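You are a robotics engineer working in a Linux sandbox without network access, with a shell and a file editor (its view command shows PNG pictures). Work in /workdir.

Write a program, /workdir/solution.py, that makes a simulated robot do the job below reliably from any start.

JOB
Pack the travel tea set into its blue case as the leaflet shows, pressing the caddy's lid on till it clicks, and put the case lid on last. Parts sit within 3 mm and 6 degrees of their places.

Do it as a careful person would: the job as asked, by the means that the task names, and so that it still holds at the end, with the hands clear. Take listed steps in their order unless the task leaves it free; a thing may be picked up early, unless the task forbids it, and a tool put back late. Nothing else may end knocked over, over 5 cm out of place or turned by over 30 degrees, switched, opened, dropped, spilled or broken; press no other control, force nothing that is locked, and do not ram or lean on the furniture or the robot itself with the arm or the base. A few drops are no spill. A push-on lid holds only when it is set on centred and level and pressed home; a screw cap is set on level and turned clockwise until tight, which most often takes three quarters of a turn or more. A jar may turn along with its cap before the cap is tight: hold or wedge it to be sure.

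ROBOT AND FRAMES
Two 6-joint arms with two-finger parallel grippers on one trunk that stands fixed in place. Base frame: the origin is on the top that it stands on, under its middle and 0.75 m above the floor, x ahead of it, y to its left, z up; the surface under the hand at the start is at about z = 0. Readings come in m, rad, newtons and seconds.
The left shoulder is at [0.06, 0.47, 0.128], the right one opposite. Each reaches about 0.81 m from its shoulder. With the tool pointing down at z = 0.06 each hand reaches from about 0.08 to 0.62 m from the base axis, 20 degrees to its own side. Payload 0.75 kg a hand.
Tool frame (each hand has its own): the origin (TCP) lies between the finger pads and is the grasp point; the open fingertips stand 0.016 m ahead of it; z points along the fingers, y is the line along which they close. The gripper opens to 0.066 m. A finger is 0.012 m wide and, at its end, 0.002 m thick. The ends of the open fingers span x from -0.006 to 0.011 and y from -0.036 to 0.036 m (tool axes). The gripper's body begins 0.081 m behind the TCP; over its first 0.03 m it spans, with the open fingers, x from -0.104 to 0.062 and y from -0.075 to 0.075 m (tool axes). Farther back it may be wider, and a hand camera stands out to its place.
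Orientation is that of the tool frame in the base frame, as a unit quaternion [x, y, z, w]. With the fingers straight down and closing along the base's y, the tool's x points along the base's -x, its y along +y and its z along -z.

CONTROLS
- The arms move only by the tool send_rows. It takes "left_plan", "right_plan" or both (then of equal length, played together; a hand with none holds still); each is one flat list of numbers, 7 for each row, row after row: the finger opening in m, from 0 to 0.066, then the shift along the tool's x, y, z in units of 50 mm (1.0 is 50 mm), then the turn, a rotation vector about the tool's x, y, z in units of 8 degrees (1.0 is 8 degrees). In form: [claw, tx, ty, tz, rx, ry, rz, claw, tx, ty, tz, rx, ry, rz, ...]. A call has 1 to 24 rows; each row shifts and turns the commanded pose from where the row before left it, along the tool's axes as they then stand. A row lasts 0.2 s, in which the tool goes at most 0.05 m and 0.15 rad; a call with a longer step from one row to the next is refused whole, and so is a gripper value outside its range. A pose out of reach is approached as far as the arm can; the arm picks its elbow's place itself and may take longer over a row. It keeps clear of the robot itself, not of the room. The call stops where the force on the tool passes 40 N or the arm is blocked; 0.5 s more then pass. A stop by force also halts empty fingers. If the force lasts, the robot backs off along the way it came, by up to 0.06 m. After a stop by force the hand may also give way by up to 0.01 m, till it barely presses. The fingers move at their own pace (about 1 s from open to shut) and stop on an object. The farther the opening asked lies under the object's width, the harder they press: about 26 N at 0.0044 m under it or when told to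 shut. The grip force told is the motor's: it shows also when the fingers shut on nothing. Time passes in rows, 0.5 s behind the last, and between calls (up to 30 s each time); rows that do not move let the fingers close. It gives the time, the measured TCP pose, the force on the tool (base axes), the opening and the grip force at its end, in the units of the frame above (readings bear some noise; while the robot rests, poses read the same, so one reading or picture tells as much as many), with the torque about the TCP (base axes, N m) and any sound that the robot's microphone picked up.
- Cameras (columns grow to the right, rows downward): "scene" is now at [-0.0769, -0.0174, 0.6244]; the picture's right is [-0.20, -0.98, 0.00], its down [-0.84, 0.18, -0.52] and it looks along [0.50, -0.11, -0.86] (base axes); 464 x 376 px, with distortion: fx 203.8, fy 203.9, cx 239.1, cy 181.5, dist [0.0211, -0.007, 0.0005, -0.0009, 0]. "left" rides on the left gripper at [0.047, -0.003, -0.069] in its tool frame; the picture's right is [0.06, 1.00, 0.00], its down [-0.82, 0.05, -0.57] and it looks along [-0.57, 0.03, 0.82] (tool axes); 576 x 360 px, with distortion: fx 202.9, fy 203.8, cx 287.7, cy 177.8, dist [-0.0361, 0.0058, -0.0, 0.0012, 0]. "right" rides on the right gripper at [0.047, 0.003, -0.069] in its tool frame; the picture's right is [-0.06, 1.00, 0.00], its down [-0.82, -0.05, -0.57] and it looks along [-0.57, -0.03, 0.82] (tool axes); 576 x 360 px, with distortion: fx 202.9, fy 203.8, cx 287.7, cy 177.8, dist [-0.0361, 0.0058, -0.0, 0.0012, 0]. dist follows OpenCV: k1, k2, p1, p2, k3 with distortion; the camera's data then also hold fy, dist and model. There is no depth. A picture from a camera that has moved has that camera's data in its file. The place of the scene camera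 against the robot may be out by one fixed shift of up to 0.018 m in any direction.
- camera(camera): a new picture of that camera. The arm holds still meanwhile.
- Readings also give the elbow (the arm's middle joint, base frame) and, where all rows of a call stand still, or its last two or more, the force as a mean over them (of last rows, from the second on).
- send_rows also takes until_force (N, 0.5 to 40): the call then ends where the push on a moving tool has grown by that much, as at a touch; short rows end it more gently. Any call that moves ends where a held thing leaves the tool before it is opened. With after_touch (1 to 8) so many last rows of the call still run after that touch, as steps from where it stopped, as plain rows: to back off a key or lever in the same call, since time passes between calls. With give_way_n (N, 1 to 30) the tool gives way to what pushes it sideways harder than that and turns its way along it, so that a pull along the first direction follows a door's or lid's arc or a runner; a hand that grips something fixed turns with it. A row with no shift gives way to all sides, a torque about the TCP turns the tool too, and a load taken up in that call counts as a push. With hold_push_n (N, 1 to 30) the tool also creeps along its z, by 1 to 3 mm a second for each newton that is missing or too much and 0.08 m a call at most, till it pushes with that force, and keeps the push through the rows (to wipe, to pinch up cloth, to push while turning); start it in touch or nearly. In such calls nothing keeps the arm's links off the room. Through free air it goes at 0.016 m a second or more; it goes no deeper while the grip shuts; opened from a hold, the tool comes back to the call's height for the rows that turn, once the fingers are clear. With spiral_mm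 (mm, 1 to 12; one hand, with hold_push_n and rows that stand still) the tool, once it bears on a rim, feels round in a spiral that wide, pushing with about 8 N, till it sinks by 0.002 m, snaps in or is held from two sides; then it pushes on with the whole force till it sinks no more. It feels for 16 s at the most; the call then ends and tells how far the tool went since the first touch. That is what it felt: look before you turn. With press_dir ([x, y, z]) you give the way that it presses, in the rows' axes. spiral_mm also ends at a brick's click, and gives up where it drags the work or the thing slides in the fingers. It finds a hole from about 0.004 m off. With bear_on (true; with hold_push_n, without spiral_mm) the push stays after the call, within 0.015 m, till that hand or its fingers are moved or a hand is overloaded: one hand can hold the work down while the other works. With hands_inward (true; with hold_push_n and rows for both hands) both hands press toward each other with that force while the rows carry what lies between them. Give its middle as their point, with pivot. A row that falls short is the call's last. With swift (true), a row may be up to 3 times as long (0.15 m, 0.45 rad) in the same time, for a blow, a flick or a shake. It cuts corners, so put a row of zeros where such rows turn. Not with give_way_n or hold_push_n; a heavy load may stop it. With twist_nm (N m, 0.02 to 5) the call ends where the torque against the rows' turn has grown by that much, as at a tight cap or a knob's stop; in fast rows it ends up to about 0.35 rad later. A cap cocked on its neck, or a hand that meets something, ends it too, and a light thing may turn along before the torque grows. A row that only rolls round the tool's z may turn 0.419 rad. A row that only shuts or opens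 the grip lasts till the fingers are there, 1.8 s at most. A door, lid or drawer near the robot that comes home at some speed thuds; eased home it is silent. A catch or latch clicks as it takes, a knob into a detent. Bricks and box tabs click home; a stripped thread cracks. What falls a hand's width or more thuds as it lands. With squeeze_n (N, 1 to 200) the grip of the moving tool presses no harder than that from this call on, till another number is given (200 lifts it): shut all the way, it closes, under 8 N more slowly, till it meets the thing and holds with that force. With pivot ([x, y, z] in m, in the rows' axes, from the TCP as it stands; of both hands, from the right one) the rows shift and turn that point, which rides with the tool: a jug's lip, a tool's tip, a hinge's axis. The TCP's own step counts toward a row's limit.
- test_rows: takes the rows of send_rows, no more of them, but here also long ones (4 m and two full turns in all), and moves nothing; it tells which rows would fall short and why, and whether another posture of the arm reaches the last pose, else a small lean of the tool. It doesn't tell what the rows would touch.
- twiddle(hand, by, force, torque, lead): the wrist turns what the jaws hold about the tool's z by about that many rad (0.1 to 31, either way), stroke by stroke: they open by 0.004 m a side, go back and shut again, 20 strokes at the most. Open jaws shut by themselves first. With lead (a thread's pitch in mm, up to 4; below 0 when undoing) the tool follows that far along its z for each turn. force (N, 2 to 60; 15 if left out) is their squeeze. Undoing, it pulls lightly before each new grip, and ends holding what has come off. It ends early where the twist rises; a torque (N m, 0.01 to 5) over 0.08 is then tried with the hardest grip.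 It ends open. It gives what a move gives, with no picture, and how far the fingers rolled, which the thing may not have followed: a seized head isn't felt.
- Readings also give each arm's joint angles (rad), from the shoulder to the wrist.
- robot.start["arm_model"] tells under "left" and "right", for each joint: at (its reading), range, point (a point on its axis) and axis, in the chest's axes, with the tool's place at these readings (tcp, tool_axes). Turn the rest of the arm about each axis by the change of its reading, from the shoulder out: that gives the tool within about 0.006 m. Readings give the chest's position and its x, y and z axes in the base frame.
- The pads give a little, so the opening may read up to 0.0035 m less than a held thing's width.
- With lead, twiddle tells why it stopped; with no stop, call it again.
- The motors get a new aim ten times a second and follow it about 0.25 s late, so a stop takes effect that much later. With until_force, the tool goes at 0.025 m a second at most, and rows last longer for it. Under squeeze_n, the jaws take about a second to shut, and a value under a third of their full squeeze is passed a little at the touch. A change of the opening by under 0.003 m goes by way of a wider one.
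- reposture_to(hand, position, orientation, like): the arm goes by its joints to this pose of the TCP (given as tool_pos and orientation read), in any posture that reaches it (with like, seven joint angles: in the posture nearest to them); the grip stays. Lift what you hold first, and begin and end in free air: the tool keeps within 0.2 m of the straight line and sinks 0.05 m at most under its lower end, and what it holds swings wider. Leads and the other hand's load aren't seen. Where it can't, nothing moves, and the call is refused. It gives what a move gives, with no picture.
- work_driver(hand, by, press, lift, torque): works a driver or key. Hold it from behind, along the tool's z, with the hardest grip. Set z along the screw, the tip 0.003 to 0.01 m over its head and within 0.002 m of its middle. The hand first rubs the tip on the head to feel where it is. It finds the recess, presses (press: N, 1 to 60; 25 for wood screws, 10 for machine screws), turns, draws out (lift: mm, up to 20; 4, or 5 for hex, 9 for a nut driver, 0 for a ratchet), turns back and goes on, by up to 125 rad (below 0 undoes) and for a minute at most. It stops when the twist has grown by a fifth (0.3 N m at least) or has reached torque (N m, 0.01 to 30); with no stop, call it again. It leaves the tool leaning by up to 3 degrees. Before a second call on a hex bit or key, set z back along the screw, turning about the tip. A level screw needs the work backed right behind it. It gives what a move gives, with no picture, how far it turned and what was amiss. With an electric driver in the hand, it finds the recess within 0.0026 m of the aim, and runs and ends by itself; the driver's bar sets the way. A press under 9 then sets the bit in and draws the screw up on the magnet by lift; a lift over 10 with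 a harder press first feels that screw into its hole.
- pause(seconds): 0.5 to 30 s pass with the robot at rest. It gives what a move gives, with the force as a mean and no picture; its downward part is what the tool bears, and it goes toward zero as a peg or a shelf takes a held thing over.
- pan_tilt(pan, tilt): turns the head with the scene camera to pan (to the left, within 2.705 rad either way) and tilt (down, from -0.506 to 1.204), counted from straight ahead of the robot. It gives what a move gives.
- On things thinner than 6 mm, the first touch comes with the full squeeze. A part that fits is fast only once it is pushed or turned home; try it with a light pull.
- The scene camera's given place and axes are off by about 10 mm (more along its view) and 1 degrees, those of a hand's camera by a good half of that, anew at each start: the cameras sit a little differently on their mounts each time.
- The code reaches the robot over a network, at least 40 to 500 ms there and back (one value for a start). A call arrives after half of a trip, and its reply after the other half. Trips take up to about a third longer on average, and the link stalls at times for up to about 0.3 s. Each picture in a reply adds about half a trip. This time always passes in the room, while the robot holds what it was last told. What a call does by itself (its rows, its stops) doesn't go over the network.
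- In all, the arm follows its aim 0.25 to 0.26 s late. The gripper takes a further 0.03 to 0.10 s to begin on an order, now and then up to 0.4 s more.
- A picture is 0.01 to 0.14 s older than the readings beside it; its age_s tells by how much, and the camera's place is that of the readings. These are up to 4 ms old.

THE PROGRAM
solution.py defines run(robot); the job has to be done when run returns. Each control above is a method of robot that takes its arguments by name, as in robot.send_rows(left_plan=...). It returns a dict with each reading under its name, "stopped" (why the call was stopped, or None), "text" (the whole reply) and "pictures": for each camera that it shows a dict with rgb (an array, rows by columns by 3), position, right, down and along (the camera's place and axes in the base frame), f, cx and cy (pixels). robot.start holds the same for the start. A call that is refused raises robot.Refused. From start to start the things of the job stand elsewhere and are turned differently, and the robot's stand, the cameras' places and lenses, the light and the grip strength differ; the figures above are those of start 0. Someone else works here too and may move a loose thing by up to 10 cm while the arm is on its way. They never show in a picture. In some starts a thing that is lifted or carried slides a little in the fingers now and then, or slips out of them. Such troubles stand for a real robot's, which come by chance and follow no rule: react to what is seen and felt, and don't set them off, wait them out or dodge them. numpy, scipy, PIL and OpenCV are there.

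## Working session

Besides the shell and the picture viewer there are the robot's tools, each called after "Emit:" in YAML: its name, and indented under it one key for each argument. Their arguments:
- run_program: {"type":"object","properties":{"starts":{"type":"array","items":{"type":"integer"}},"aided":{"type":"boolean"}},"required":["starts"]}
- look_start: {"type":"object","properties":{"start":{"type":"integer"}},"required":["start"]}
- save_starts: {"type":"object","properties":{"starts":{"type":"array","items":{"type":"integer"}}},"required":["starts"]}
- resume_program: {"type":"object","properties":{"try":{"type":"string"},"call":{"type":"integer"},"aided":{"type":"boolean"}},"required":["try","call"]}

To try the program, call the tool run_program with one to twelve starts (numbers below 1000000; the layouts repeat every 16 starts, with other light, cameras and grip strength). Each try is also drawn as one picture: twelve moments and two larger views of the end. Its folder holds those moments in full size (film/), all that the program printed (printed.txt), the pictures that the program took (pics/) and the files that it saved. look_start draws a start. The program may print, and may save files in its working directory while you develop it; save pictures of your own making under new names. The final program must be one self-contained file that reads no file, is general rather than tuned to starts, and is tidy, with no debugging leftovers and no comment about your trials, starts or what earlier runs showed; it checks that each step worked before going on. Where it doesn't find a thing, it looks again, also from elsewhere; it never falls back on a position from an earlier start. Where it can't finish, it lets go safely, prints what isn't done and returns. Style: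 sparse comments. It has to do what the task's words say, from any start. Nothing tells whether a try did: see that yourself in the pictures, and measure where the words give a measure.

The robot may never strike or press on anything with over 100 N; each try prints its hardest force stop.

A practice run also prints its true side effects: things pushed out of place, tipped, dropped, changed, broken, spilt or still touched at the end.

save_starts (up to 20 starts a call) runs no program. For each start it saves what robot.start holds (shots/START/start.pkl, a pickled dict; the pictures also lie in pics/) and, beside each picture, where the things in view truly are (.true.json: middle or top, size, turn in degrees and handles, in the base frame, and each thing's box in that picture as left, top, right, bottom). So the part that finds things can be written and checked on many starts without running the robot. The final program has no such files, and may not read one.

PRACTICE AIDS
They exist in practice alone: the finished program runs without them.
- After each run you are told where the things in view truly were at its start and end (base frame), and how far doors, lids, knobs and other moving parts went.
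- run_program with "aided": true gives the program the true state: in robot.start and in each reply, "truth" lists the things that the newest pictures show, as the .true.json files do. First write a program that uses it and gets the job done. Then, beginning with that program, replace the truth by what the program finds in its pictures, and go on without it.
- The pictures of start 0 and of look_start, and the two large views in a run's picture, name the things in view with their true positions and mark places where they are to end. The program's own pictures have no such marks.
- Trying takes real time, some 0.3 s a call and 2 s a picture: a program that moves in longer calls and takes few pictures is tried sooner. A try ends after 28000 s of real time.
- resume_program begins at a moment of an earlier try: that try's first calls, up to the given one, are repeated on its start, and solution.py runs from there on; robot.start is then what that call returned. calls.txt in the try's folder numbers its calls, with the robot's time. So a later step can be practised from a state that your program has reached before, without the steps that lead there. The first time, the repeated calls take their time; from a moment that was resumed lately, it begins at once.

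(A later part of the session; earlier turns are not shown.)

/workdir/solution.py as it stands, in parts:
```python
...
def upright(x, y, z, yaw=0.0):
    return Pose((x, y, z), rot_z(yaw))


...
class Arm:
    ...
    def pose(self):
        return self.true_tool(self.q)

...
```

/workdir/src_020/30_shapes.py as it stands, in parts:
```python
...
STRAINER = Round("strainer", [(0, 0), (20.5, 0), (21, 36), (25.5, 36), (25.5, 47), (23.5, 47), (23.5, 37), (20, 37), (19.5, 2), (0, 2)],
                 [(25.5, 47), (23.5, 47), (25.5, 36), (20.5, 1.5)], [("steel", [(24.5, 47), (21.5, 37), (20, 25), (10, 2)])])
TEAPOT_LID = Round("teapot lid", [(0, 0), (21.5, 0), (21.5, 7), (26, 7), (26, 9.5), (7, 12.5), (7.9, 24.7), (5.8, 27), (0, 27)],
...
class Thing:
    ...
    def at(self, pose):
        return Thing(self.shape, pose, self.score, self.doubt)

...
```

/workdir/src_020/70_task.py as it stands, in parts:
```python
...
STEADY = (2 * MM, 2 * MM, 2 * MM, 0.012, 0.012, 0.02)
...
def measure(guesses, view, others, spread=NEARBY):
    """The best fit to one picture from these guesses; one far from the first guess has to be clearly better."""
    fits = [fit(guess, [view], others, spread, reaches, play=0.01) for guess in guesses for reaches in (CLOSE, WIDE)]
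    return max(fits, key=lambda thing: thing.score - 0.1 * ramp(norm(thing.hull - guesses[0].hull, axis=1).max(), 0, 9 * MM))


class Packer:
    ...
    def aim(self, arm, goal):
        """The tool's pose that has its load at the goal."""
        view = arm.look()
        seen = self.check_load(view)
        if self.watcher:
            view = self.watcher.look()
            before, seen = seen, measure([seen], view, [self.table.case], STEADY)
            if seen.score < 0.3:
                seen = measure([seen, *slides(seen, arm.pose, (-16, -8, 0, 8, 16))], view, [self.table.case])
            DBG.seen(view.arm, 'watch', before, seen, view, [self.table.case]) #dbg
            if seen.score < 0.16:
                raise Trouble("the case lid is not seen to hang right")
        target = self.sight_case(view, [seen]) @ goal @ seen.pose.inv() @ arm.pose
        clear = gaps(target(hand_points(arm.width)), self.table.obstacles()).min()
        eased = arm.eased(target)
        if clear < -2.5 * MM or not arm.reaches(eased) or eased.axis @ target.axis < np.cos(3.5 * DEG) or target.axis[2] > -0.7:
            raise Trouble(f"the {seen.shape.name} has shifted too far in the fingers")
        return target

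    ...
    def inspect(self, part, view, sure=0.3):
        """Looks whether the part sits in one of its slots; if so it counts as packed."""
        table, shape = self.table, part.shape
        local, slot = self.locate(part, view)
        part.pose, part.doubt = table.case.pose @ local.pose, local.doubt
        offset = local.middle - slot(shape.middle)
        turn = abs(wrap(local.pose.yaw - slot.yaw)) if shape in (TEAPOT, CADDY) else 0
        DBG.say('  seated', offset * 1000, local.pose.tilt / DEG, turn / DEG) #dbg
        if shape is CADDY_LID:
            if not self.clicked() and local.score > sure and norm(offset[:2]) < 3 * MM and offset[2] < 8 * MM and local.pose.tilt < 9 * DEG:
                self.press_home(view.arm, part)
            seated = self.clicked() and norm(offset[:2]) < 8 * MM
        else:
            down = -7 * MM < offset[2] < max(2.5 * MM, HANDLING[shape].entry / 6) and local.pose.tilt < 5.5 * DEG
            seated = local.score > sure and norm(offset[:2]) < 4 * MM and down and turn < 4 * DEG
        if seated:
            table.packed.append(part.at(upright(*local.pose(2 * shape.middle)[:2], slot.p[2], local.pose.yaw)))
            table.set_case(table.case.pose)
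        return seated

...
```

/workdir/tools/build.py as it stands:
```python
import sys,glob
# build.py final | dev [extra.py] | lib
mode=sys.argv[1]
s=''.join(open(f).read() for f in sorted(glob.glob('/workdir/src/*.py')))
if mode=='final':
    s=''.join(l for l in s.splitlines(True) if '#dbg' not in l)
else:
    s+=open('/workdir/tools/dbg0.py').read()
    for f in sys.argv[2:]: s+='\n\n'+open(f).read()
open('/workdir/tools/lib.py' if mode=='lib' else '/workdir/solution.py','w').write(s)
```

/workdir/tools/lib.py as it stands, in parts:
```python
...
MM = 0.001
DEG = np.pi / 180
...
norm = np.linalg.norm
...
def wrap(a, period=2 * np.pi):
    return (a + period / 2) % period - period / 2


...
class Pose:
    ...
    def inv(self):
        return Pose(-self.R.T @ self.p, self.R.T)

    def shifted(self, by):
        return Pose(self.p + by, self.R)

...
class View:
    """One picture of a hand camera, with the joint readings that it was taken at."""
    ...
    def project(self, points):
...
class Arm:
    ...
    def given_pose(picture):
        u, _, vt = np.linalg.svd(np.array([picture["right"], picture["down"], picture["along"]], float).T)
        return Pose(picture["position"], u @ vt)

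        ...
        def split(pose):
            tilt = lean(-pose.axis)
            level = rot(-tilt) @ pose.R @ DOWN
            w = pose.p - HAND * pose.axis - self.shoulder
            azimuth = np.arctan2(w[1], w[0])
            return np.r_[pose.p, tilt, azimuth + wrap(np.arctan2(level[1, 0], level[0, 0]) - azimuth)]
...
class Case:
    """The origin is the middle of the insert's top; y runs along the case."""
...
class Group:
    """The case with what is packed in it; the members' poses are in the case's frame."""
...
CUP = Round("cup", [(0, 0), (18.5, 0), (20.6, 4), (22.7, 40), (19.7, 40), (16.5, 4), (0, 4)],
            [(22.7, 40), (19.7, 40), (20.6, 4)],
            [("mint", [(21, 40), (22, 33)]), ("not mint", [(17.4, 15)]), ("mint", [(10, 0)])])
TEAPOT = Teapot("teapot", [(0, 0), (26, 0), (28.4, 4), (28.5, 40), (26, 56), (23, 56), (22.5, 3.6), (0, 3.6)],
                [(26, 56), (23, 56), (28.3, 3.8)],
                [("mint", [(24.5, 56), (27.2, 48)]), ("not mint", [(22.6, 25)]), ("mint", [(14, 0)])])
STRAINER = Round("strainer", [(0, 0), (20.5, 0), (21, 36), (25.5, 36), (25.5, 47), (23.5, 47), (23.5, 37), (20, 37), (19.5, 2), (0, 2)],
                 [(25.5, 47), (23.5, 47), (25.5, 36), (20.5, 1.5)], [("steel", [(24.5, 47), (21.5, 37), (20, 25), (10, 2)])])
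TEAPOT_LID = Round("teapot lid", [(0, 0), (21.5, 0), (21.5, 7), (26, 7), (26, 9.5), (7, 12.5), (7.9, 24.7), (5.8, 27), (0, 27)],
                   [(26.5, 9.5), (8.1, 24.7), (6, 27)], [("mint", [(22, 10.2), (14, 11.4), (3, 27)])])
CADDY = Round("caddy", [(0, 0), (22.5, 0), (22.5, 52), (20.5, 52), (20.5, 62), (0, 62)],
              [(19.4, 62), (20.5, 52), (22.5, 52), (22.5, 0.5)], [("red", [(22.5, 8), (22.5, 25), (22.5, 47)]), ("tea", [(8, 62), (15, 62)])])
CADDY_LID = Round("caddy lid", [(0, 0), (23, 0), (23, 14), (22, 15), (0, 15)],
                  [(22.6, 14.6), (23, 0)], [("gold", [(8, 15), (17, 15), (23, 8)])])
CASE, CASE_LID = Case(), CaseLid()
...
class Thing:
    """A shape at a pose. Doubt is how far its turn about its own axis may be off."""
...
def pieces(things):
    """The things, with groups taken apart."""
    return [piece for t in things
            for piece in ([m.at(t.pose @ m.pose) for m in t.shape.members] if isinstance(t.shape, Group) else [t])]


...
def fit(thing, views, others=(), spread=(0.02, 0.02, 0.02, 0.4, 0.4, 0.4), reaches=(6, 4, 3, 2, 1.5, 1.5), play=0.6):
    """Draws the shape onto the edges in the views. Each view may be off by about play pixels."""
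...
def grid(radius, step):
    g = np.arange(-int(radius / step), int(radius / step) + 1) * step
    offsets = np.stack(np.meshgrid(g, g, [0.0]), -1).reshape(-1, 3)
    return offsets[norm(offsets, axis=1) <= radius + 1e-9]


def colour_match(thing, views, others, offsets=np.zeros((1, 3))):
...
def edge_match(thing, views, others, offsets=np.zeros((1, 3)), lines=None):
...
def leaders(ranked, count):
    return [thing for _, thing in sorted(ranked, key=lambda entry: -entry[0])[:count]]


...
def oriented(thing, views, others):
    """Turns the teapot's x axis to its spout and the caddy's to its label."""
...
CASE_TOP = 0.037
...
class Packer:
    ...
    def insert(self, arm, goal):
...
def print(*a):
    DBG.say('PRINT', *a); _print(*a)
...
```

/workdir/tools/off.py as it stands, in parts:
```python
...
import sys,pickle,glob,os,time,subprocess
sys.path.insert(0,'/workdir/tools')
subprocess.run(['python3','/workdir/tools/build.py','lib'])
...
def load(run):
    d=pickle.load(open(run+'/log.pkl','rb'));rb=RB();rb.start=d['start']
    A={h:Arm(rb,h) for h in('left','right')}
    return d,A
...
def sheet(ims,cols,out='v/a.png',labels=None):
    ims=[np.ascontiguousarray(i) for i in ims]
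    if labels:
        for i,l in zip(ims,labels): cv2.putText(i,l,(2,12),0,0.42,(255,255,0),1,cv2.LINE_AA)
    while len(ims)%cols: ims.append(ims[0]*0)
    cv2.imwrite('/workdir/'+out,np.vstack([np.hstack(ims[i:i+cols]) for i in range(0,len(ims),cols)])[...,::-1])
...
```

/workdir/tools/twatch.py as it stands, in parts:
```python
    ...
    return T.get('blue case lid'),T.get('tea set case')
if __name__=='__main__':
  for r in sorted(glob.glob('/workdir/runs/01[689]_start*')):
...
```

```bash
cd /workdir && python3 tools/tstack.py 016 019 020 && python3 - <<'EOF'
import re
p='src/30_shapes.py';s=open(p).read()
assert s.count('(25.5, 36), (20.5, 1.5)]')==1
open(p,'w').write(s.replace('(25.5, 36), (20.5, 1.5)]','(25.5, 36), (19.9, 2.3)]'))
p='src/70_task.py';s=open(p).read()
old="""            table.packed.append(part.at(upright(*local.pose(2 * shape.middle)[:2], slot.p[2], local.pose.yaw)))
"""
new="""            # taken as halfway to its slot, so that the play in a stack does not add up
            x, y, _ = (local.pose(2 * shape.middle) + slot.p) / 2
            table.packed.append(part.at(upright(x, y, slot.p[2], local.pose.yaw)))
"""
assert s.count(old)==1
s=s.replace(old,new)
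old="""            before, seen = seen, measure([seen], view, [self.table.case], STEADY)
"""
new="""            before = seen #dbg
            seen = measure([seen], view, [self.table.case], STEADY)
"""
assert s.count(old)==1
s=s.replace(old,new)
open(p,'w').write(s)
EOF
python3 tools/build.py final && python3 tools/undef.py; python3 -m pyflakes solution.py 2>&1 | head; grep -n "DBG\|dbg" solution.py | head; wc solution.py; cat tools/undef.py
```

```text
('teapot', 0) 22 true [ 0.2 -0.8] [0.9 0.8] max 2.1 | stored-true [0.1 0.2] [0.8 0.7]
('strainer', 0) 22 true [ 0.7 -0.9] [1.0 1.1] max 3.1 | stored-true [-0.3  0.4] [0.4 0.7]
('teapot lid', 0) 22 true [ 0.7 -0.9] [0.9 1.5] max 3.8 | stored-true [-0.2  0.1] [0.6 0.7]
('cup', 0) 22 true [ 0.3 -0.1] [0.7 0.7] max 1.9 | stored-true [-0.0  0.3] [0.5 0.8]
('cup', 1) 22 true [ 0.4 -0.3] [0.6 0.9] max 2.7 | stored-true [0.2 0.1] [0.8 0.5]
('cup', 2) 22 true [ 0.3 -0.2] [0.7 1.0] max 2.2 | stored-true [ 0.4 -0.3] [0.4 0.8]
('cup', 3) 22 true [0.4 0.5] [0.6 0.8] max 2.1 | stored-true [-0.1  0.1] [0.8 0.6]
('caddy', 0) 22 true [0.3 0.6] [0.8 0.7] max 2.1 | stored-true [-0.1 -0.3] [0.9 0.9]
('caddy lid', 0) 22 true [0.3 0.6] [0.8 0.7] max 2.1 | stored-true [-0.1  0.1] [1.0 1.2]
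unused globals ['run', 'Post', '_', 'Handling']
unused methods []
unknown attrs set()
python3.13: No module named pyflakes
 1926 11700 93796 solution.py
import symtable,builtins,sys,ast,re
src=open('/workdir/solution.py').read();top=symtable.symtable(src,'s','exec')
G={s.get_name() for s in top.get_symbols() if s.is_assigned() or s.is_imported() or s.is_namespace()}|set(dir(builtins))
used=set()
def walk(t):
    for s in t.get_symbols():
        if s.is_global() and s.is_referenced():
            used.add(s.get_name())
            if s.get_name() not in G: print('undefined',s.get_name(),'in',t.get_name())
    for c in t.get_children(): walk(c)
walk(top)
print('unused globals',[g for g in G-set(dir(builtins))-used])
T=ast.parse(src);attrs={n.attr for n in ast.walk(T) if isinstance(n,ast.Attribute) and isinstance(n.ctx,ast.Load)}
defs={f.name for c in T.body if isinstance(c,ast.ClassDef) for f in c.body if isinstance(f,ast.FunctionDef)}
print('unused methods',[d for d in defs-attrs if not d.startswith('__')])
stored={n.attr for n in ast.walk(T) if isinstance(n,ast.Attribute) and isinstance(n.ctx,ast.Store)}|defs|{n.id for n in ast.walk(T) if isinstance(n,ast.Name) and isinstance(n.ctx,ast.Store)}
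print('unknown attrs',{n.attr for n in ast.walk(T) if isinstance(n,ast.Attribute) and isinstance(n.value,ast.Name) and n.value.id in('self','table','arm','view','part','thing','packer') and n.attr not in stored})
```

```bash
cd /workdir && cp -r src src_021 && cp solution.py v/solution_021.py; ls runs/020_start50 runs/020_start50/film; ls runs/020_start50/pics | head -8
```

```text
runs/020_start50:
calls.txt
debug.txt
film
film.png
log.pkl
pics
printed.txt
solution.py

runs/020_start50/film:
00_0s.png
01_35s.png
02_66s.png
03_138s.png
04_172s.png
05_225s.png
06_278s.png
07_344s.png
08_424s.png
09_587s.png
10_725s.png
11_876s.png
000_left.json
000_left.png
000_right.json
000_right.png
000_scene.json
000_scene.png
004_right.json
004_right.png
```

Emit:
run_program:
  starts: [1008,1009,1010,1011,1012,1013,1014,1015]

```text
start 1008: the program ran to its end; ended at 584 s after 392 calls; force stops 0; side effects: none; picture: runs/021_start1008/film.png
truly, at the start (base frame, m): green tea cup middle [0.225, 0.119, 0.029], turned -165.0 degrees; green tea cup middle [0.095, 0.165, 0.02], turned 20.0 degrees; green tea cup middle [0.162, 0.027, 0.029], turned 161.0 degrees; green tea cup middle [0.378, 0.29, 0.02], turned 39.0 degrees; green travel teapot middle [0.385, 0.198, 0.037], turned -90.0 degrees; steel tea strainer middle [0.385, 0.125, 0.033], turned -90.0 degrees; green teapot lid middle [0.3, 0.205, 0.023], turned -90.0 degrees; red tea caddy middle [0.413, -0.193, 0.04], turned 172.0 degrees; blue case lid middle [0.255, -0.351, 0.069], turned 149.0 degrees; gold caddy lid middle [0.212, -0.078, 0.017], turned -132.0 degrees; tea set case middle [0.35, -0.04, 0.023], turned -90.0 degrees; tea set work board middle [0.3, -0.07, 0.005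], turned -90.0 degrees; tea set leaflet middle [0.552, -0.06, 0.133], turned -90.0 degrees; wooden bead middle [0.243, 0.28, 0.021], turned 10.0 degrees; wooden bead middle [0.251, 0.293, 0.021], turned 135.0 degrees; wooden bead middle [0.229, 0.287, 0.021], turned -14.0 degrees
truly, at the end (base frame, m): blue case lid middle [0.35, -0.04, 0.087], turned 90.0 degrees; case lid middle [0.234, 0.331, 0.029], turned to -0.0 degrees (shut 0.0, open 170.0); bead case middle [0.234, 0.331, 0.021], turned -117.0 degrees; upper notebook cover middle [0.287, 0.364, 0.014], turned to -0.0 degrees (shut 0.0, open 178.0); notebook middle [0.287, 0.364, 0.01], turned -72.0 degrees; lower notebook cover middle [0.285, 0.362, 0.007], turned to -0.0 degrees (shut 0.0, open 178.0); notebook middle [0.285, 0.362, 0.003], turned -73.0 degrees; scribble pad middle [0.245, -0.5, 0.004], turned -98.0 degrees; tissue roll middle [0.409, 0.482, 0.05], turned -82.0 degrees; marker cap middle [0.484, 0.414, 0.06], turned -168.0 degrees; blue jumbo whiteboard marker middle [0.489, 0.366, 0.043], turned -168.0 degrees; plastic spatula middle [0.479, 0.357, 0.033], turned -149.0 degrees; marker cap middle [0.479, 0.351, 0.017], turned -87.0 degrees; blue pocket whiteboard marker middle [0.505, 0.378, 0.039], turned -160.0 degrees; black pocket whiteboard marker middle [0.511, 0.39, 0.016], turned -89.0 degrees; plastic bowl middle [0.517, 0.375, 0.035], turned -90.0 degrees
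truly, parts that move: case lid turns from 0 (shut) to 170 (open) degrees: -0 at the start, -0 to -0 on the way, -0 at the end; upper notebook cover turns from 0 (shut) to 178 (open) degrees: -0 at the start, -0 to -0 on the way, -0 at the end; lower notebook cover turns from 0 (shut) to 178 (open) degrees: -0 at the start, -0 to -0 on the way, -0 at the end; binder clip lever turns from 0 (shut) to 38 (open) degrees: -0 at the start, -0 to -0 on the way, -0 at the end
The tea set is packed.

start 1009: the program ran to its end; ended at 630 s after 404 calls; force stops 0; side effects: none; picture: runs/021_start1009/film.png
truly, at the start (base frame, m): green tea cup middle [0.189, 0.195, 0.029], turned 176.0 degrees; green tea cup middle [0.374, 0.282, 0.02], turned -14.0 degrees; green tea cup middle [0.139, 0.119, 0.025], turned -170.0 degrees; green tea cup middle [0.166, 0.028, 0.029], turned -165.0 degrees; green travel teapot middle [0.385, 0.198, 0.037], turned -90.0 degrees; steel tea strainer middle [0.385, 0.125, 0.033], turned -90.0 degrees; green teapot lid middle [0.306, 0.119, 0.023], turned 10.0 degrees; red tea caddy middle [0.224, -0.143, 0.04], turned 120.0 degrees; blue case lid middle [0.285, -0.322, 0.069], turned 67.0 degrees; gold caddy lid middle [0.129, -0.105, 0.008], turned -40.0 degrees; tea set case middle [0.35, -0.04, 0.023], turned -90.0 degrees; tea set work board middle [0.3, -0.07, 0.005], turned -90.0 degrees; wooden bead middle [0.251, 0.293, 0.021], turned 135.0 degrees; wooden bead middle [0.257, 0.307, 0.021], turned -100.0 degrees; tea set leaflet middle [0.552, -0.06, 0.133], turned -90.0 degrees; wooden bead middle [0.242, 0.314, 0.021], turned -125.0 degrees
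truly, at the end (base frame, m): blue case lid middle [0.35, -0.04, 0.087], turned 90.0 degrees; case lid middle [0.234, 0.331, 0.029], turned to -0.0 degrees (shut 0.0, open 170.0); wooden bead middle [0.2, 0.335, 0.021], turned 160.0 degrees; wooden bead middle [0.214, 0.328, 0.021], turned -175.0 degrees; wooden bead middle [0.228, 0.321, 0.021], turned -150.0 degrees; wooden bead middle [0.195, 0.321, 0.021], turned 35.0 degrees; bead case middle [0.234, 0.331, 0.021], turned -117.0 degrees; wooden bead middle [0.209, 0.314, 0.021], turned 60.0 degrees; wooden bead middle [0.186, 0.308, 0.021], turned -90.0 degrees; wooden bead middle [0.2, 0.301, 0.021], turned -65.0 degrees; upper notebook cover middle [0.287, 0.363, 0.014], turned to -0.0 degrees (shut 0.0, open 178.0); wooden bead middle [0.215, 0.294, 0.021], turned -40.0 degrees; notebook middle [0.287, 0.363, 0.01], turned -72.0 degrees; lower notebook cover middle [0.285, 0.361, 0.007], turned to -0.0 degrees (shut 0.0, open 178.0); notebook middle [0.285, 0.361, 0.003], turned -73.0 degrees; scribble pad middle [0.245, -0.5, 0.004], turned -98.0 degrees
truly, parts that move: case lid turns from 0 (shut) to 170 (open) degrees: -0 at the start, -0 to -0 on the way, -0 at the end; upper notebook cover turns from 0 (shut) to 178 (open) degrees: -0 at the start, -0 to -0 on the way, -0 at the end; lower notebook cover turns from 0 (shut) to 178 (open) degrees: -0 at the start, -0 to -0 on the way, -0 at the end
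The tea set is packed.

start 1010: the program ran to its end; ended at 654 s after 456 calls; force stops 0; side effects: none; picture: runs/021_start1010/film.png
truly, at the start (base frame, m): green tea cup middle [0.164, 0.033, 0.029], turned 93.0 degrees; green tea cup middle [0.145, -0.218, 0.026], turned -97.0 degrees; green tea cup middle [0.165, -0.127, 0.029], turned -168.0 degrees; green tea cup middle [0.3, 0.125, 0.029], turned -90.0 degrees; green travel teapot middle [0.385, 0.216, 0.037], turned -176.0 degrees; steel tea strainer middle [0.385, 0.125, 0.033], turned -90.0 degrees; green teapot lid middle [0.216, 0.175, 0.023], turned 135.0 degrees; red tea caddy middle [0.227, 0.062, 0.04], turned 105.0 degrees; blue case lid middle [0.3, -0.28, 0.069], turned 0.0 degrees; gold caddy lid middle [0.105, 0.153, 0.008], turned 119.0 degrees; tea set case middle [0.35, -0.04, 0.023], turned -90.0 degrees; tea set work board middle [0.3, -0.07, 0.005], turned -90.0 degrees; tea set leaflet middle [0.552, -0.06, 0.133], turned -90.0 degrees; wooden bead middle [0.243, 0.28, 0.021], turned 10.0 degrees; wooden bead middle [0.251, 0.293, 0.021], turned 135.0 degrees; wooden bead middle [0.229, 0.287, 0.021], turned -14.0 degrees
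truly, at the end (base frame, m): blue case lid middle [0.354, -0.036, 0.087], turned 90.0 degrees; case lid middle [0.234, 0.331, 0.029], turned to -0.0 degrees (shut 0.0, open 170.0); wooden bead middle [0.2, 0.335, 0.021], turned 160.0 degrees; wooden bead middle [0.214, 0.328, 0.021], turned -175.0 degrees; wooden bead middle [0.228, 0.321, 0.021], turned -150.0 degrees; bead case middle [0.234, 0.331, 0.021], turned -117.0 degrees; wooden bead middle [0.195, 0.321, 0.021], turned 35.0 degrees; wooden bead middle [0.209, 0.314, 0.021], turned 60.0 degrees; upper notebook cover middle [0.287, 0.363, 0.014], turned to -0.0 degrees (shut 0.0, open 178.0); wooden bead middle [0.186, 0.308, 0.021], turned -90.0 degrees; notebook middle [0.287, 0.363, 0.01], turned -72.0 degrees; lower notebook cover middle [0.286, 0.361, 0.007], turned to -0.0 degrees (shut 0.0, open 178.0); notebook middle [0.286, 0.361, 0.003], turned -73.0 degrees; scribble pad middle [0.245, -0.5, 0.004], turned -98.0 degrees; tissue roll middle [0.409, 0.482, 0.05], turned -82.0 degrees; marker cap middle [0.484, 0.414, 0.06], turned -168.0 degrees
truly, parts that move: case lid turns from 0 (shut) to 170 (open) degrees: -0 at the start, -0 to -0 on the way, -0 at the end; upper notebook cover turns from 0 (shut) to 178 (open) degrees: -0 at the start, -0 to -0 on the way, -0 at the end; lower notebook cover turns from 0 (shut) to 178 (open) degrees: -0 at the start, -0 to -0 on the way, -0 at the end
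the cup does not sit right
the caddy lid is not where it was
the caddy lid is not where it was
The tea set is packed.

start 1011: the program ran to its end; ended at 689 s after 434 calls; force stops 0; side effects: none; picture: runs/021_start1011/film.png
truly, at the start (base frame, m): green tea cup middle [0.259, 0.193, 0.029], turned 104.0 degrees; green tea cup middle [0.204, 0.101, 0.029], turned -104.0 degrees; green tea cup middle [0.14, -0.031, 0.025], turned -14.0 degrees; green tea cup middle [0.345, 0.335, 0.02], turned -63.0 degrees; green travel teapot middle [0.422, 0.208, 0.037], turned -14.0 degrees; steel tea strainer middle [0.385, 0.125, 0.033], turned -90.0 degrees; green teapot lid middle [0.137, 0.213, 0.018], turned -52.0 degrees; red tea caddy middle [0.312, 0.125, 0.04], turned -2.0 degrees; blue case lid middle [0.212, -0.301, 0.069], turned -16.0 degrees; gold caddy lid middle [0.22, 0.031, 0.017], turned -70.0 degrees; tea set case middle [0.35, -0.04, 0.023], turned -90.0 degrees; tea set work board middle [0.3, -0.07, 0.005], turned -90.0 degrees; wooden bead middle [0.238, 0.324, 0.021], turned 16.0 degrees; wooden bead middle [0.245, 0.338, 0.021], turned 141.0 degrees; wooden bead middle [0.249, 0.352, 0.021], turned -94.0 degrees; tea set leaflet middle [0.552, -0.06, 0.133], turned -90.0 degrees
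truly, at the end (base frame, m): blue case lid middle [0.35, -0.04, 0.087], turned -90.0 degrees; case lid middle [0.224, 0.374, 0.029], turned to -0.0 degrees (shut 0.0, open 170.0); bead case middle [0.224, 0.374, 0.021], turned -111.0 degrees; wooden bead middle [0.223, 0.33, 0.021], turned -7.0 degrees; wooden bead middle [0.238, 0.324, 0.021], turned 16.0 degrees; upper notebook cover middle [0.273, 0.412, 0.014], turned to -0.0 degrees (shut 0.0, open 178.0); notebook middle [0.273, 0.412, 0.01], turned -66.0 degrees; lower notebook cover middle [0.271, 0.41, 0.007], turned to -0.0 degrees (shut 0.0, open 178.0); notebook middle [0.271, 0.41, 0.003], turned -67.0 degrees; scribble pad middle [0.245, -0.5, 0.004], turned -98.0 degrees; tissue roll middle [0.409, 0.482, 0.05], turned -82.0 degrees; marker cap middle [0.484, 0.414, 0.06], turned -168.0 degrees; marker cap middle [0.5, 0.42, 0.05], turned -160.0 degrees; blue jumbo whiteboard marker middle [0.489, 0.366, 0.043], turned -168.0 degrees; plastic spatula middle [0.479, 0.357, 0.033], turned -149.0 degrees; marker cap middle [0.479, 0.351, 0.017], turned -87.0 degrees
truly, parts that move: case lid turns from 0 (shut) to 170 (open) degrees: -0 at the start, -0 to -0 on the way, -0 at the end; upper notebook cover turns from 0 (shut) to 178 (open) degrees: -0 at the start, -0 to -0 on the way, -0 at the end; lower notebook cover turns from 0 (shut) to 178 (open) degrees: -0 at the start, -0 to -0 on the way, -0 at the end
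The tea set is packed.

start 1012: the program ran to its end; ended at 598 s after 433 calls; force stops 0; side effects: none; picture: runs/021_start1012/film.png
truly, at the start (base frame, m): green tea cup middle [0.315, 0.119, 0.029], turned 88.0 degrees; green tea cup middle [0.215, 0.125, 0.029], turned -90.0 degrees; green tea cup middle [0.223, 0.024, 0.029], turned 83.0 degrees; green tea cup middle [0.278, 0.182, 0.029], turned -16.0 degrees; green travel teapot middle [0.398, 0.239, 0.037], turned 2.0 degrees; steel tea strainer middle [0.378, 0.157, 0.033], turned 176.0 degrees; green teapot lid middle [0.138, 0.155, 0.018], turned -72.0 degrees; red tea caddy middle [0.202, -0.108, 0.04], turned -74.0 degrees; blue case lid middle [0.256, -0.358, 0.069], turned 121.0 degrees; gold caddy lid middle [0.083, -0.092, 0.008], turned -88.0 degrees; tea set case middle [0.35, -0.04, 0.023], turned -90.0 degrees; tea set work board middle [0.3, -0.07, 0.005], turned -90.0 degrees; tea set leaflet middle [0.552, -0.06, 0.133], turned -90.0 degrees; wooden bead middle [0.243, 0.28, 0.021], turned 10.0 degrees; wooden bead middle [0.251, 0.293, 0.021], turned 135.0 degrees; wooden bead middle [0.229, 0.287, 0.021], turned -14.0 degrees
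truly, at the end (base frame, m): blue case lid middle [0.35, -0.041, 0.087], turned -90.0 degrees; case lid middle [0.234, 0.331, 0.029], turned to -0.0 degrees (shut 0.0, open 170.0); wooden bead middle [0.2, 0.335, 0.021], turned 160.0 degrees; wooden bead middle [0.214, 0.328, 0.021], turned -175.0 degrees; wooden bead middle [0.228, 0.321, 0.021], turned -150.0 degrees; wooden bead middle [0.195, 0.321, 0.021], turned 35.0 degrees; bead case middle [0.234, 0.331, 0.021], turned -117.0 degrees; wooden bead middle [0.209, 0.314, 0.021], turned 60.0 degrees; wooden bead middle [0.242, 0.314, 0.021], turned -125.0 degrees; wooden bead middle [0.2, 0.301, 0.021], turned -65.0 degrees; wooden bead middle [0.238, 0.3, 0.021], turned 109.0 degrees; wooden bead middle [0.257, 0.307, 0.021], turned -100.0 degrees; upper notebook cover middle [0.287, 0.363, 0.014], turned to -0.0 degrees (shut 0.0, open 178.0); notebook middle [0.287, 0.363, 0.01], turned -72.0 degrees; lower notebook cover middle [0.286, 0.361, 0.007], turned to -0.0 degrees (shut 0.0, open 178.0); notebook middle [0.286, 0.361, 0.003], turned -73.0 degrees
truly, parts that move: case lid turns from 0 (shut) to 170 (open) degrees: -0 at the start, -0 to -0 on the way, -0 at the end; upper notebook cover turns from 0 (shut) to 178 (open) degrees: -0 at the start, -0 to -0 on the way, -0 at the end; lower notebook cover turns from 0 (shut) to 178 (open) degrees: -0 at the start, -0 to -0 on the way, -0 at the end
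the case lid caught on something
The tea set is packed.

start 1013: the program ran to its end; ended at 517 s after 391 calls; force stops 0; side effects: none; picture: runs/021_start1013/film.png
truly, at the start (base frame, m): green tea cup middle [0.269, 0.261, 0.029], turned -95.0 degrees; green tea cup middle [0.268, 0.188, 0.029], turned 159.0 degrees; green tea cup middle [0.166, 0.119, 0.029], turned -135.0 degrees; green tea cup middle [0.136, 0.255, 0.024], turned 44.0 degrees; green travel teapot middle [0.385, 0.248, 0.037], turned -90.0 degrees; steel tea strainer middle [0.385, 0.175, 0.033], turned -90.0 degrees; green teapot lid middle [0.141, 0.035, 0.019], turned -123.0 degrees; red tea caddy middle [0.407, -0.191, 0.04], turned -128.0 degrees; blue case lid middle [0.214, -0.191, 0.069], turned 0.0 degrees; gold caddy lid middle [0.125, -0.06, 0.008], turned -166.0 degrees; tea set case middle [0.35, 0.01, 0.023], turned -90.0 degrees; tea set work board middle [0.3, -0.02, 0.005], turned -90.0 degrees; tea set leaflet middle [0.552, -0.01, 0.133], turned -90.0 degrees; wooden bead middle [0.243, 0.33, 0.021], turned 10.0 degrees; wooden bead middle [0.251, 0.343, 0.021], turned 135.0 degrees; wooden bead middle [0.257, 0.357, 0.021], turned -100.0 degrees
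truly, at the end (base frame, m): blue case lid middle [0.35, 0.011, 0.087], turned 90.0 degrees; case lid middle [0.234, 0.381, 0.029], turned to -0.0 degrees (shut 0.0, open 170.0); bead case middle [0.234, 0.381, 0.021], turned -117.0 degrees; upper notebook cover middle [0.287, 0.413, 0.014], turned to -0.0 degrees (shut 0.0, open 178.0); notebook middle [0.287, 0.413, 0.01], turned -72.0 degrees; lower notebook cover middle [0.285, 0.411, 0.007], turned to -0.0 degrees (shut 0.0, open 178.0); scribble pad middle [0.245, -0.45, 0.004], turned -98.0 degrees; notebook middle [0.285, 0.411, 0.003], turned -73.0 degrees; tissue roll middle [0.409, 0.532, 0.05], turned -82.0 degrees; marker cap middle [0.484, 0.464, 0.06], turned -168.0 degrees; plastic spatula middle [0.479, 0.407, 0.033], turned -149.0 degrees; blue jumbo whiteboard marker middle [0.489, 0.416, 0.043], turned -168.0 degrees; marker cap middle [0.479, 0.401, 0.017], turned -87.0 degrees; marker cap middle [0.481, 0.42, 0.013], turned -89.0 degrees; blue pocket whiteboard marker middle [0.505, 0.428, 0.039], turned -160.0 degrees; black pocket whiteboard marker middle [0.511, 0.44, 0.016], turned -89.0 degrees
truly, parts that move: case lid turns from 0 (shut) to 170 (open) degrees: -0 at the start, -0 to -0 on the way, -0 at the end; upper notebook cover turns from 0 (shut) to 178 (open) degrees: -0 at the start, -0 to -0 on the way, -0 at the end; lower notebook cover turns from 0 (shut) to 178 (open) degrees: -0 at the start, -0 to -0 on the way, -0 at the end
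The tea set is packed.

start 1014: the program ran to its end; ended at 550 s after 402 calls; force stops 0; side effects: none; picture: runs/021_start1014/film.png
truly, at the start (base frame, m): green tea cup middle [0.223, -0.003, 0.029], turned 151.0 degrees; green tea cup middle [0.17, 0.075, 0.029], turned 130.0 degrees; green tea cup middle [0.065, -0.079, 0.02], turned 175.0 degrees; green tea cup middle [0.267, 0.076, 0.029], turned -20.0 degrees; green travel teapot middle [0.385, 0.148, 0.037], turned -90.0 degrees; steel tea strainer middle [0.307, 0.163, 0.033], turned -142.0 degrees; green teapot lid middle [0.056, 0.146, 0.014], turned 70.0 degrees; red tea caddy middle [0.132, -0.053, 0.035], turned -159.0 degrees; blue case lid middle [0.314, -0.414, 0.069], turned 60.0 degrees; gold caddy lid middle [0.235, -0.186, 0.017], turned 2.0 degrees; tea set case middle [0.35, -0.09, 0.023], turned -90.0 degrees; wooden bead middle [0.243, 0.23, 0.021], turned 10.0 degrees; wooden bead middle [0.251, 0.243, 0.021], turned 135.0 degrees; wooden bead middle [0.229, 0.237, 0.021], turned -14.0 degrees; wooden bead middle [0.257, 0.257, 0.021], turned -100.0 degrees; wooden bead middle [0.238, 0.25, 0.021], turned 109.0 degrees
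truly, at the end (base frame, m): blue case lid middle [0.351, -0.091, 0.087], turned 90.0 degrees; case lid middle [0.234, 0.281, 0.029], turned to -0.0 degrees (shut 0.0, open 170.0); wooden bead middle [0.2, 0.285, 0.021], turned 160.0 degrees; wooden bead middle [0.214, 0.278, 0.021], turned -175.0 degrees; upper notebook cover middle [0.287, 0.313, 0.014], turned to -0.0 degrees (shut 0.0, open 178.0); bead case middle [0.234, 0.281, 0.021], turned -117.0 degrees; notebook middle [0.287, 0.313, 0.01], turned -72.0 degrees; wooden bead middle [0.195, 0.271, 0.021], turned 35.0 degrees; wooden bead middle [0.209, 0.264, 0.021], turned 60.0 degrees; lower notebook cover middle [0.286, 0.311, 0.007], turned to -0.0 degrees (shut 0.0, open 178.0); notebook middle [0.286, 0.311, 0.003], turned -73.0 degrees; tissue roll middle [0.409, 0.432, 0.05], turned -82.0 degrees; wooden bead middle [0.186, 0.258, 0.021], turned -90.0 degrees; wooden bead middle [0.2, 0.251, 0.021], turned -65.0 degrees; wooden bead middle [0.229, 0.237, 0.021], turned -14.0 degrees; scribble pad middle [0.245, -0.55, 0.004], turned -98.0 degrees
truly, parts that move: case lid turns from 0 (shut) to 170 (open) degrees: -0 at the start, -0 to -0 on the way, -0 at the end; upper notebook cover turns from 0 (shut) to 178 (open) degrees: -0 at the start, -0 to -0 on the way, -0 at the end; lower notebook cover turns from 0 (shut) to 178 (open) degrees: -0 at the start, -0 to -0 on the way, -0 at the end
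The tea set is packed.

start 1015: the program ran to its end; ended at 562 s after 423 calls; force stops 0; side effects: none; picture: runs/021_start1015/film.png
truly, at the start (base frame, m): green tea cup middle [0.284, 0.2, 0.029], turned -142.0 degrees; green tea cup middle [0.134, -0.175, 0.024], turned 118.0 degrees; green tea cup middle [0.214, 0.101, 0.029], turned 13.0 degrees; green tea cup middle [0.11, 0.225, 0.02], turned 144.0 degrees; green travel teapot middle [0.4, 0.211, 0.037], turned 57.0 degrees; steel tea strainer middle [0.375, 0.114, 0.033], turned -99.0 degrees; green teapot lid middle [0.142, -0.003, 0.019], turned -160.0 degrees; red tea caddy middle [0.233, -0.091, 0.04], turned -61.0 degrees; blue case lid middle [0.312, -0.311, 0.069], turned -36.0 degrees; gold caddy lid middle [0.132, 0.142, 0.008], turned 91.0 degrees; tea set case middle [0.35, -0.04, 0.023], turned -90.0 degrees; tea set work board middle [0.3, -0.07, 0.005], turned -90.0 degrees; tea set leaflet middle [0.552, -0.06, 0.133], turned -90.0 degrees; wooden bead middle [0.243, 0.28, 0.021], turned 10.0 degrees; wooden bead middle [0.251, 0.293, 0.021], turned 135.0 degrees; wooden bead middle [0.229, 0.287, 0.021], turned -14.0 degrees
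truly, at the end (base frame, m): blue case lid middle [0.35, -0.039, 0.087], turned -90.0 degrees; case lid middle [0.234, 0.331, 0.029], turned to -0.0 degrees (shut 0.0, open 170.0); wooden bead middle [0.2, 0.335, 0.021], turned 160.0 degrees; wooden bead middle [0.214, 0.328, 0.021], turned -175.0 degrees; bead case middle [0.234, 0.331, 0.021], turned -117.0 degrees; wooden bead middle [0.195, 0.321, 0.021], turned 35.0 degrees; wooden bead middle [0.209, 0.314, 0.021], turned 60.0 degrees; wooden bead middle [0.223, 0.307, 0.021], turned 85.0 degrees; upper notebook cover middle [0.287, 0.363, 0.014], turned to -0.0 degrees (shut 0.0, open 178.0); wooden bead middle [0.238, 0.3, 0.021], turned 109.0 degrees; wooden bead middle [0.2, 0.301, 0.021], turned -65.0 degrees; notebook middle [0.287, 0.363, 0.01], turned -72.0 degrees; wooden bead middle [0.229, 0.287, 0.021], turned -14.0 degrees; lower notebook cover middle [0.286, 0.361, 0.007], turned to -0.0 degrees (shut 0.0, open 178.0); wooden bead middle [0.243, 0.28, 0.021], turned 10.0 degrees; notebook middle [0.286, 0.361, 0.003], turned -73.0 degrees
truly, parts that move: case lid turns from 0 (shut) to 170 (open) degrees: -0 at the start, -0 to -0 on the way, -0 at the end; upper notebook cover turns from 0 (shut) to 178 (open) degrees: -0 at the start, -0 to -0 on the way, -0 at the end; lower notebook cover turns from 0 (shut) to 178 (open) degrees: -0 at the start, -0 to -0 on the way, -0 at the end
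the teapot is not where it was
the fingers met something on the way to the caddy lid
The tea set is packed.
```

```bash
cd /workdir; cmp solution.py runs/021_start1008/solution.py && echo same; cat tools/verify.py; tail -60 runs/021_start1008/calls.txt | cut -c1-160; cat runs/021_start1008/pics/004_right.json; grep -c "snap" runs/021_*/calls.txt
```

```text
same
# verify.py prefix: true places of the packed parts before the case lid is fetched (aided runs)
import sys,glob,pickle,numpy as np
SL={'green travel teapot':[(31.2,66.3-6.5,45)],'steel tea strainer':[(31.2,66.3,61)],'green teapot lid':[(31.2,66.3,91)],'red tea caddy':[(35.1,-70.1,48)],'gold caddy lid':[(35.1,-70.1,77)],'green tea cup':[(36.1,-4.9,37),(-37.1,66.3,37),(-37.1,-2.9,37),(-37.1,-70.1,37)]}
for r in sorted(glob.glob('/workdir/runs/'+sys.argv[1]+'*')):
    d=pickle.load(open(r+'/log.pkl','rb'));ns=[f['n'] for f in d['fits'] if f['what']=='look' and f['after'][0][0]=='case lid']
    if not ns: continue
    last={};case=None
    for e in d['log'][:ns[0]][-8:]:
        for t in e['truth'] or []:
            if t['name']=='tea set case': case=t
    for e in d['log'][:ns[0]][-4:]:
        for t in e['truth'] or []:
            if t['name'] in SL:
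                p=(np.array(t['centre'])-[*case['centre'][:2],0])*1000
                k=min(range(len(SL[t['name']])),key=lambda k:np.linalg.norm(p-SL[t['name']][k]))
                last[t['name'],k]=(p-SL[t['name']][k],t['tilt'],t['yaw'])
    print(r[-12:],'case',case['yaw'],' '.join('%s(%.0f,%.0f,%.0f%s%s)'%(n.split()[-1][:4],*v[0],' t%d'%v[1] if v[1] else '',' y%d'%v[2] if n[-3:] in('pot','ddy') else '') for (n,k),v in sorted(last.items())))
333 501.5 s send_rows
334 503.7 s send_rows
335 505.4 s send_rows
336 506.9 s send_rows
337 507.1 s camera
338 512.3 s send_rows
339 513.2 s send_rows
340 513.5 s camera
341 517.3 s send_rows
342 520.5 s send_rows
343 520.7 s camera
344 525.9 s send_rows
345 526.8 s send_rows
346 527.0 s camera
347 528.9 s send_rows
348 529.1 s camera
349 530.1 s send_rows
350 531.4 s send_rows
351 532.3 s send_rows
352 533.3 s send_rows
353 534.8 s send_rows
354 536.4 s send_rows
355 536.6 s camera
356 540.9 s send_rows
357 541.1 s camera
358 541.5 s camera
359 543.0 s send_rows
360 543.9 s send_rows
361 544.8 s send_rows
362 545.9 s send_rows
363 547.3 s send_rows
364 548.6 s send_rows
365 549.9 s send_rows
366 551.2 s send_rows
367 552.5 s send_rows
368 553.8 s send_rows
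369 555.1 s send_rows
370 555.4 s camera
371 555.7 s camera
372 557.2 s send_rows
373 557.5 s camera
374 557.8 s camera
375 559.3 s send_rows
376 560.2 s send_rows
377 561.1 s send_rows
378 562.0 s send_rows
379 563.2 s send_rows
380 564.4 s send_rows
381 565.5 s send_rows
382 566.6 s send_rows
383 567.8 s send_rows
384 568.9 s send_rows
385 569.8 s send_rows
386 572.0 s send_rows
387 573.5 s send_rows
388 575.0 s send_rows
389 575.2 s camera
390 577.2 s send_rows
391 580.7 s send_rows
392 583.9 s send_rows
{"position": [0.292, -0.1186, 0.308], "right": [-0.7247, 0.6891, -0.0038], "down": [0.5977, 0.6312, 0.4943], "along": [0.343, 0.3559, -0.8693], "f": 202.9, "cx": 287.7, "cy": 177.8, "fy": 203.8, "dist": [-0.0361, 0.0058, -0.0, 0.0012, 0], "model": "radial", "age_s": 0.071}runs/021_start1008/calls.txt:0
runs/021_start1009/calls.txt:0
runs/021_start1010/calls.txt:0
runs/021_start1011/calls.txt:0
runs/021_start1012/calls.txt:0
runs/021_start1013/calls.txt:0
runs/021_start1014/calls.txt:0
runs/021_start1015/calls.txt:0
```

```bash
cd /workdir && cat > tools/vun.py <<'EOF'
# vun.py prefix: for unaided runs, measures the packed parts against the case in the program's last pictures before the lid; sheet in v/a.png
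import sys,json,re;sys.path.insert(0,'/workdir/tools')
from off import *
from multiprocessing import Pool
class FA:
    beige=np.array([0.04,-0.21])
    def true_tool(s,q): return q
    def true_mount(s): return Pose()
    def finger_mask(s,v):
        m=np.zeros(v.rgb.shape[:2],bool);m[235:,:]=True;return m
def view(f):
    p=json.load(open(f[:-3]+'json'));p['rgb']=cv2.imread(f)[...,::-1].copy()
    return View(p,FA(),Arm.given_pose(p))
def nominal():
    P=Case.POCKETS;F=Case.FLOOR
    at=lambda s,k,dz=0,yaw=0:Thing(s,upright(*P[k,:2],F+dz*MM,yaw))
    return [at(TEAPOT,0,0,-np.pi/2),at(STRAINER,0,20),at(TEAPOT_LID,0,60),*[at(CUP,k) for k in(2,3,4,5)],at(CADDY,1,0,np.pi),at(CADDY_LID,1,52)]
def one(r):
    N=nominal();G=Group([Thing(CASE,Pose()),*N]);best=[]
    for f in sorted(glob.glob(r+'/pics/*_[lr]*.png'))[::-1][:32]:
        j=json.load(open(f[:-3]+'json'));c=np.array(j['position'])
        if c[2]<0.17 or c[2]>0.3 or norm(c[:2]-[0.35,-0.04])>0.2: continue
        v=view(f);cand=[]
        for y in(-0.09,-0.04,0.01):
            t=Thing(G,upright(0.35,y,CASE_TOP));off=grid(0.025,3*MM)
            m=edge_match(t,[v],[],off)+0.3*colour_match(t,[v],[],off);cand.append((m.max(),t.at(t.pose.shifted(off[m.argmax()]))))
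        t=fit(leaders(cand,1)[0],[v],[],(0.02,0.02,0.02,0.07,0.07,0.1),(8,6,4,3,2,1.5,1.5),play=0.01)
        gold=colour_match(pieces([t])[-1],[v],pieces([t])[:-1])[0]
        if t.score>0.3: best.append((t.score+gold,f,v,t))
    if not best: return r,None,None
    _,f,v,t=max(best,key=lambda b:b[0]);W=pieces([t])
    case=fit(W[0],[v],W[1:],(2*MM,2*MM,2*MM,.02,.02,.02),(3,2,1.5,1.5),play=0.01);v.pose=case.pose.inv()@v.pose;out=[]
    for p in N:
        oth=[Thing(CASE,Pose())]+[o for o in N if o is not p]
        s=measure([p],v,oth,(3*MM,3*MM,1.5*MM,0.01,0.01,0.1))
        if p.shape is STRAINER: continue
        d=(s.pose(2*p.shape.middle)-p.pose(2*p.shape.middle))*1000;txt='%s(%.1f,%.1f,%.1f'%(p.shape.name.replace('teapot','pot').replace(' ',''),*d)
        if p.shape in(TEAPOT,CADDY):
            o=oriented(s,[v],oth);txt+=' y%.0f~%.0f'%(wrap(o.pose.yaw-p.pose.yaw)/DEG,o.doubt/DEG)
        out.append(txt+(' s%.2f)'%s.score if s.score<0.25 else ')'))
    im=np.clip(v.rgb*(130/np.percentile(v.rgb[:200],70)),0,255).astype(np.uint8)
    c=v.project(np.array([0,0,0.02]));im=cv2.getRectSubPix(im,(270,240),(float(c[0]),float(c[1])))
    return r,os.path.basename(f)+' '+' '.join(out),cv2.resize(im[::-1,::-1],None,fx=1.5,fy=1.5,interpolation=cv2.INTER_CUBIC)
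if __name__=='__main__':
    R=Pool(2).map(one,sorted(sum([glob.glob('/workdir/runs/'+p+'*') for p in sys.argv[1:]],[])))
    for r,t,_ in R: print(r.split('/')[-1],t)
    R=[x for x in R if x[1]];sheet([x[2] for x in R],4,labels=[x[0].split('/')[-1] for x in R])
EOF
time python3 tools/vun.py 021
```

```text
021_start1008 378_right.png pot(-1.0,-1.4,0.1 y3~4) potlid(-0.7,-1.5,-0.5) cup(0.6,-0.6,-0.2) cup(-0.7,-0.8,-1.0) cup(0.5,-0.3,-3.0) cup(0.1,0.1,-0.7) caddy(-1.8,-0.4,-0.4 y-63~179) caddylid(-0.3,1.0,0.5)
021_start1009 394_right.png pot(0.2,-1.3,-0.1 y1~6) potlid(0.1,-0.1,0.1) cup(0.4,-0.3,-0.4) cup(-0.3,-1.3,-1.7) cup(0.2,-1.4,-2.9) cup(-0.7,0.4,-1.0) caddy(3.7,-0.5,0.5 y-63~179) caddylid(0.8,0.0,-1.4)
021_start1010 439_right.png pot(-1.4,-0.0,0.4 y-3~180 s0.24) potlid(0.7,0.7,-0.8) cup(-0.3,0.8,-0.6) cup(0.9,0.3,-0.5) cup(0.2,1.3,-1.6) cup(-0.4,-0.5,-0.5) caddy(-1.4,-0.6,-0.4 y-63~179) caddylid(-0.9,0.3,0.7)
021_start1011 424_right.png pot(1.0,-1.8,-0.2 y3~2) potlid(1.2,0.1,-1.1) cup(1.2,0.0,-1.7) cup(1.1,0.7,-1.0) cup(0.4,0.8,-1.7) cup(-0.3,-0.1,-0.6) caddy(-0.9,-1.1,-0.8 y-63~179) caddylid(0.8,-0.6,-0.4)
021_start1012 361_right.png pot(1.3,-1.2,-0.1 y89~94) potlid(3.9,-1.5,-0.7) cup(0.7,0.4,-1.9) cup(0.4,-0.3,-0.3) cup(1.0,-0.8,-1.4) cup(0.3,-0.0,-0.4) caddy(-1.4,-0.8,-0.8 y-63~179) caddylid(0.4,-0.4,-0.9)
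021_start1013 374_right.png pot(-1.1,1.5,0.1 y-0~180) potlid(-0.1,1.4,-0.8) cup(0.5,-0.1,-2.1) cup(0.1,0.6,-0.9) cup(1.2,0.7,-4.1) cup(-0.3,-1.0,-0.9) caddy(-2.9,1.4,-0.4 y-6~10) caddylid(-1.0,1.5,-0.3)
021_start1014 385_right.png pot(2.3,0.3,0.1 y91~22) potlid(3.6,0.0,-0.9) cup(0.7,1.1,-0.5) cup(0.6,-0.6,-1.3) cup(0.2,0.8,-2.6) cup(-0.0,0.2,-0.8) caddy(3.5,-0.1,0.6 y-63~179) caddylid(1.0,1.0,0.5)
021_start1015 409_right.png pot(1.0,-0.4,0.1 y2~136) potlid(1.7,-0.7,-0.6) cup(0.6,0.1,-1.0) cup(0.0,0.2,-0.9) cup(1.3,-0.0,-1.7) cup(-0.0,1.1,-0.5) caddy(-1.6,-0.0,-0.2 y-63~179) caddylid(1.2,1.5,-0.5)
real	0m24.181s
user	0m44.545s
sys	0m1.715s
```

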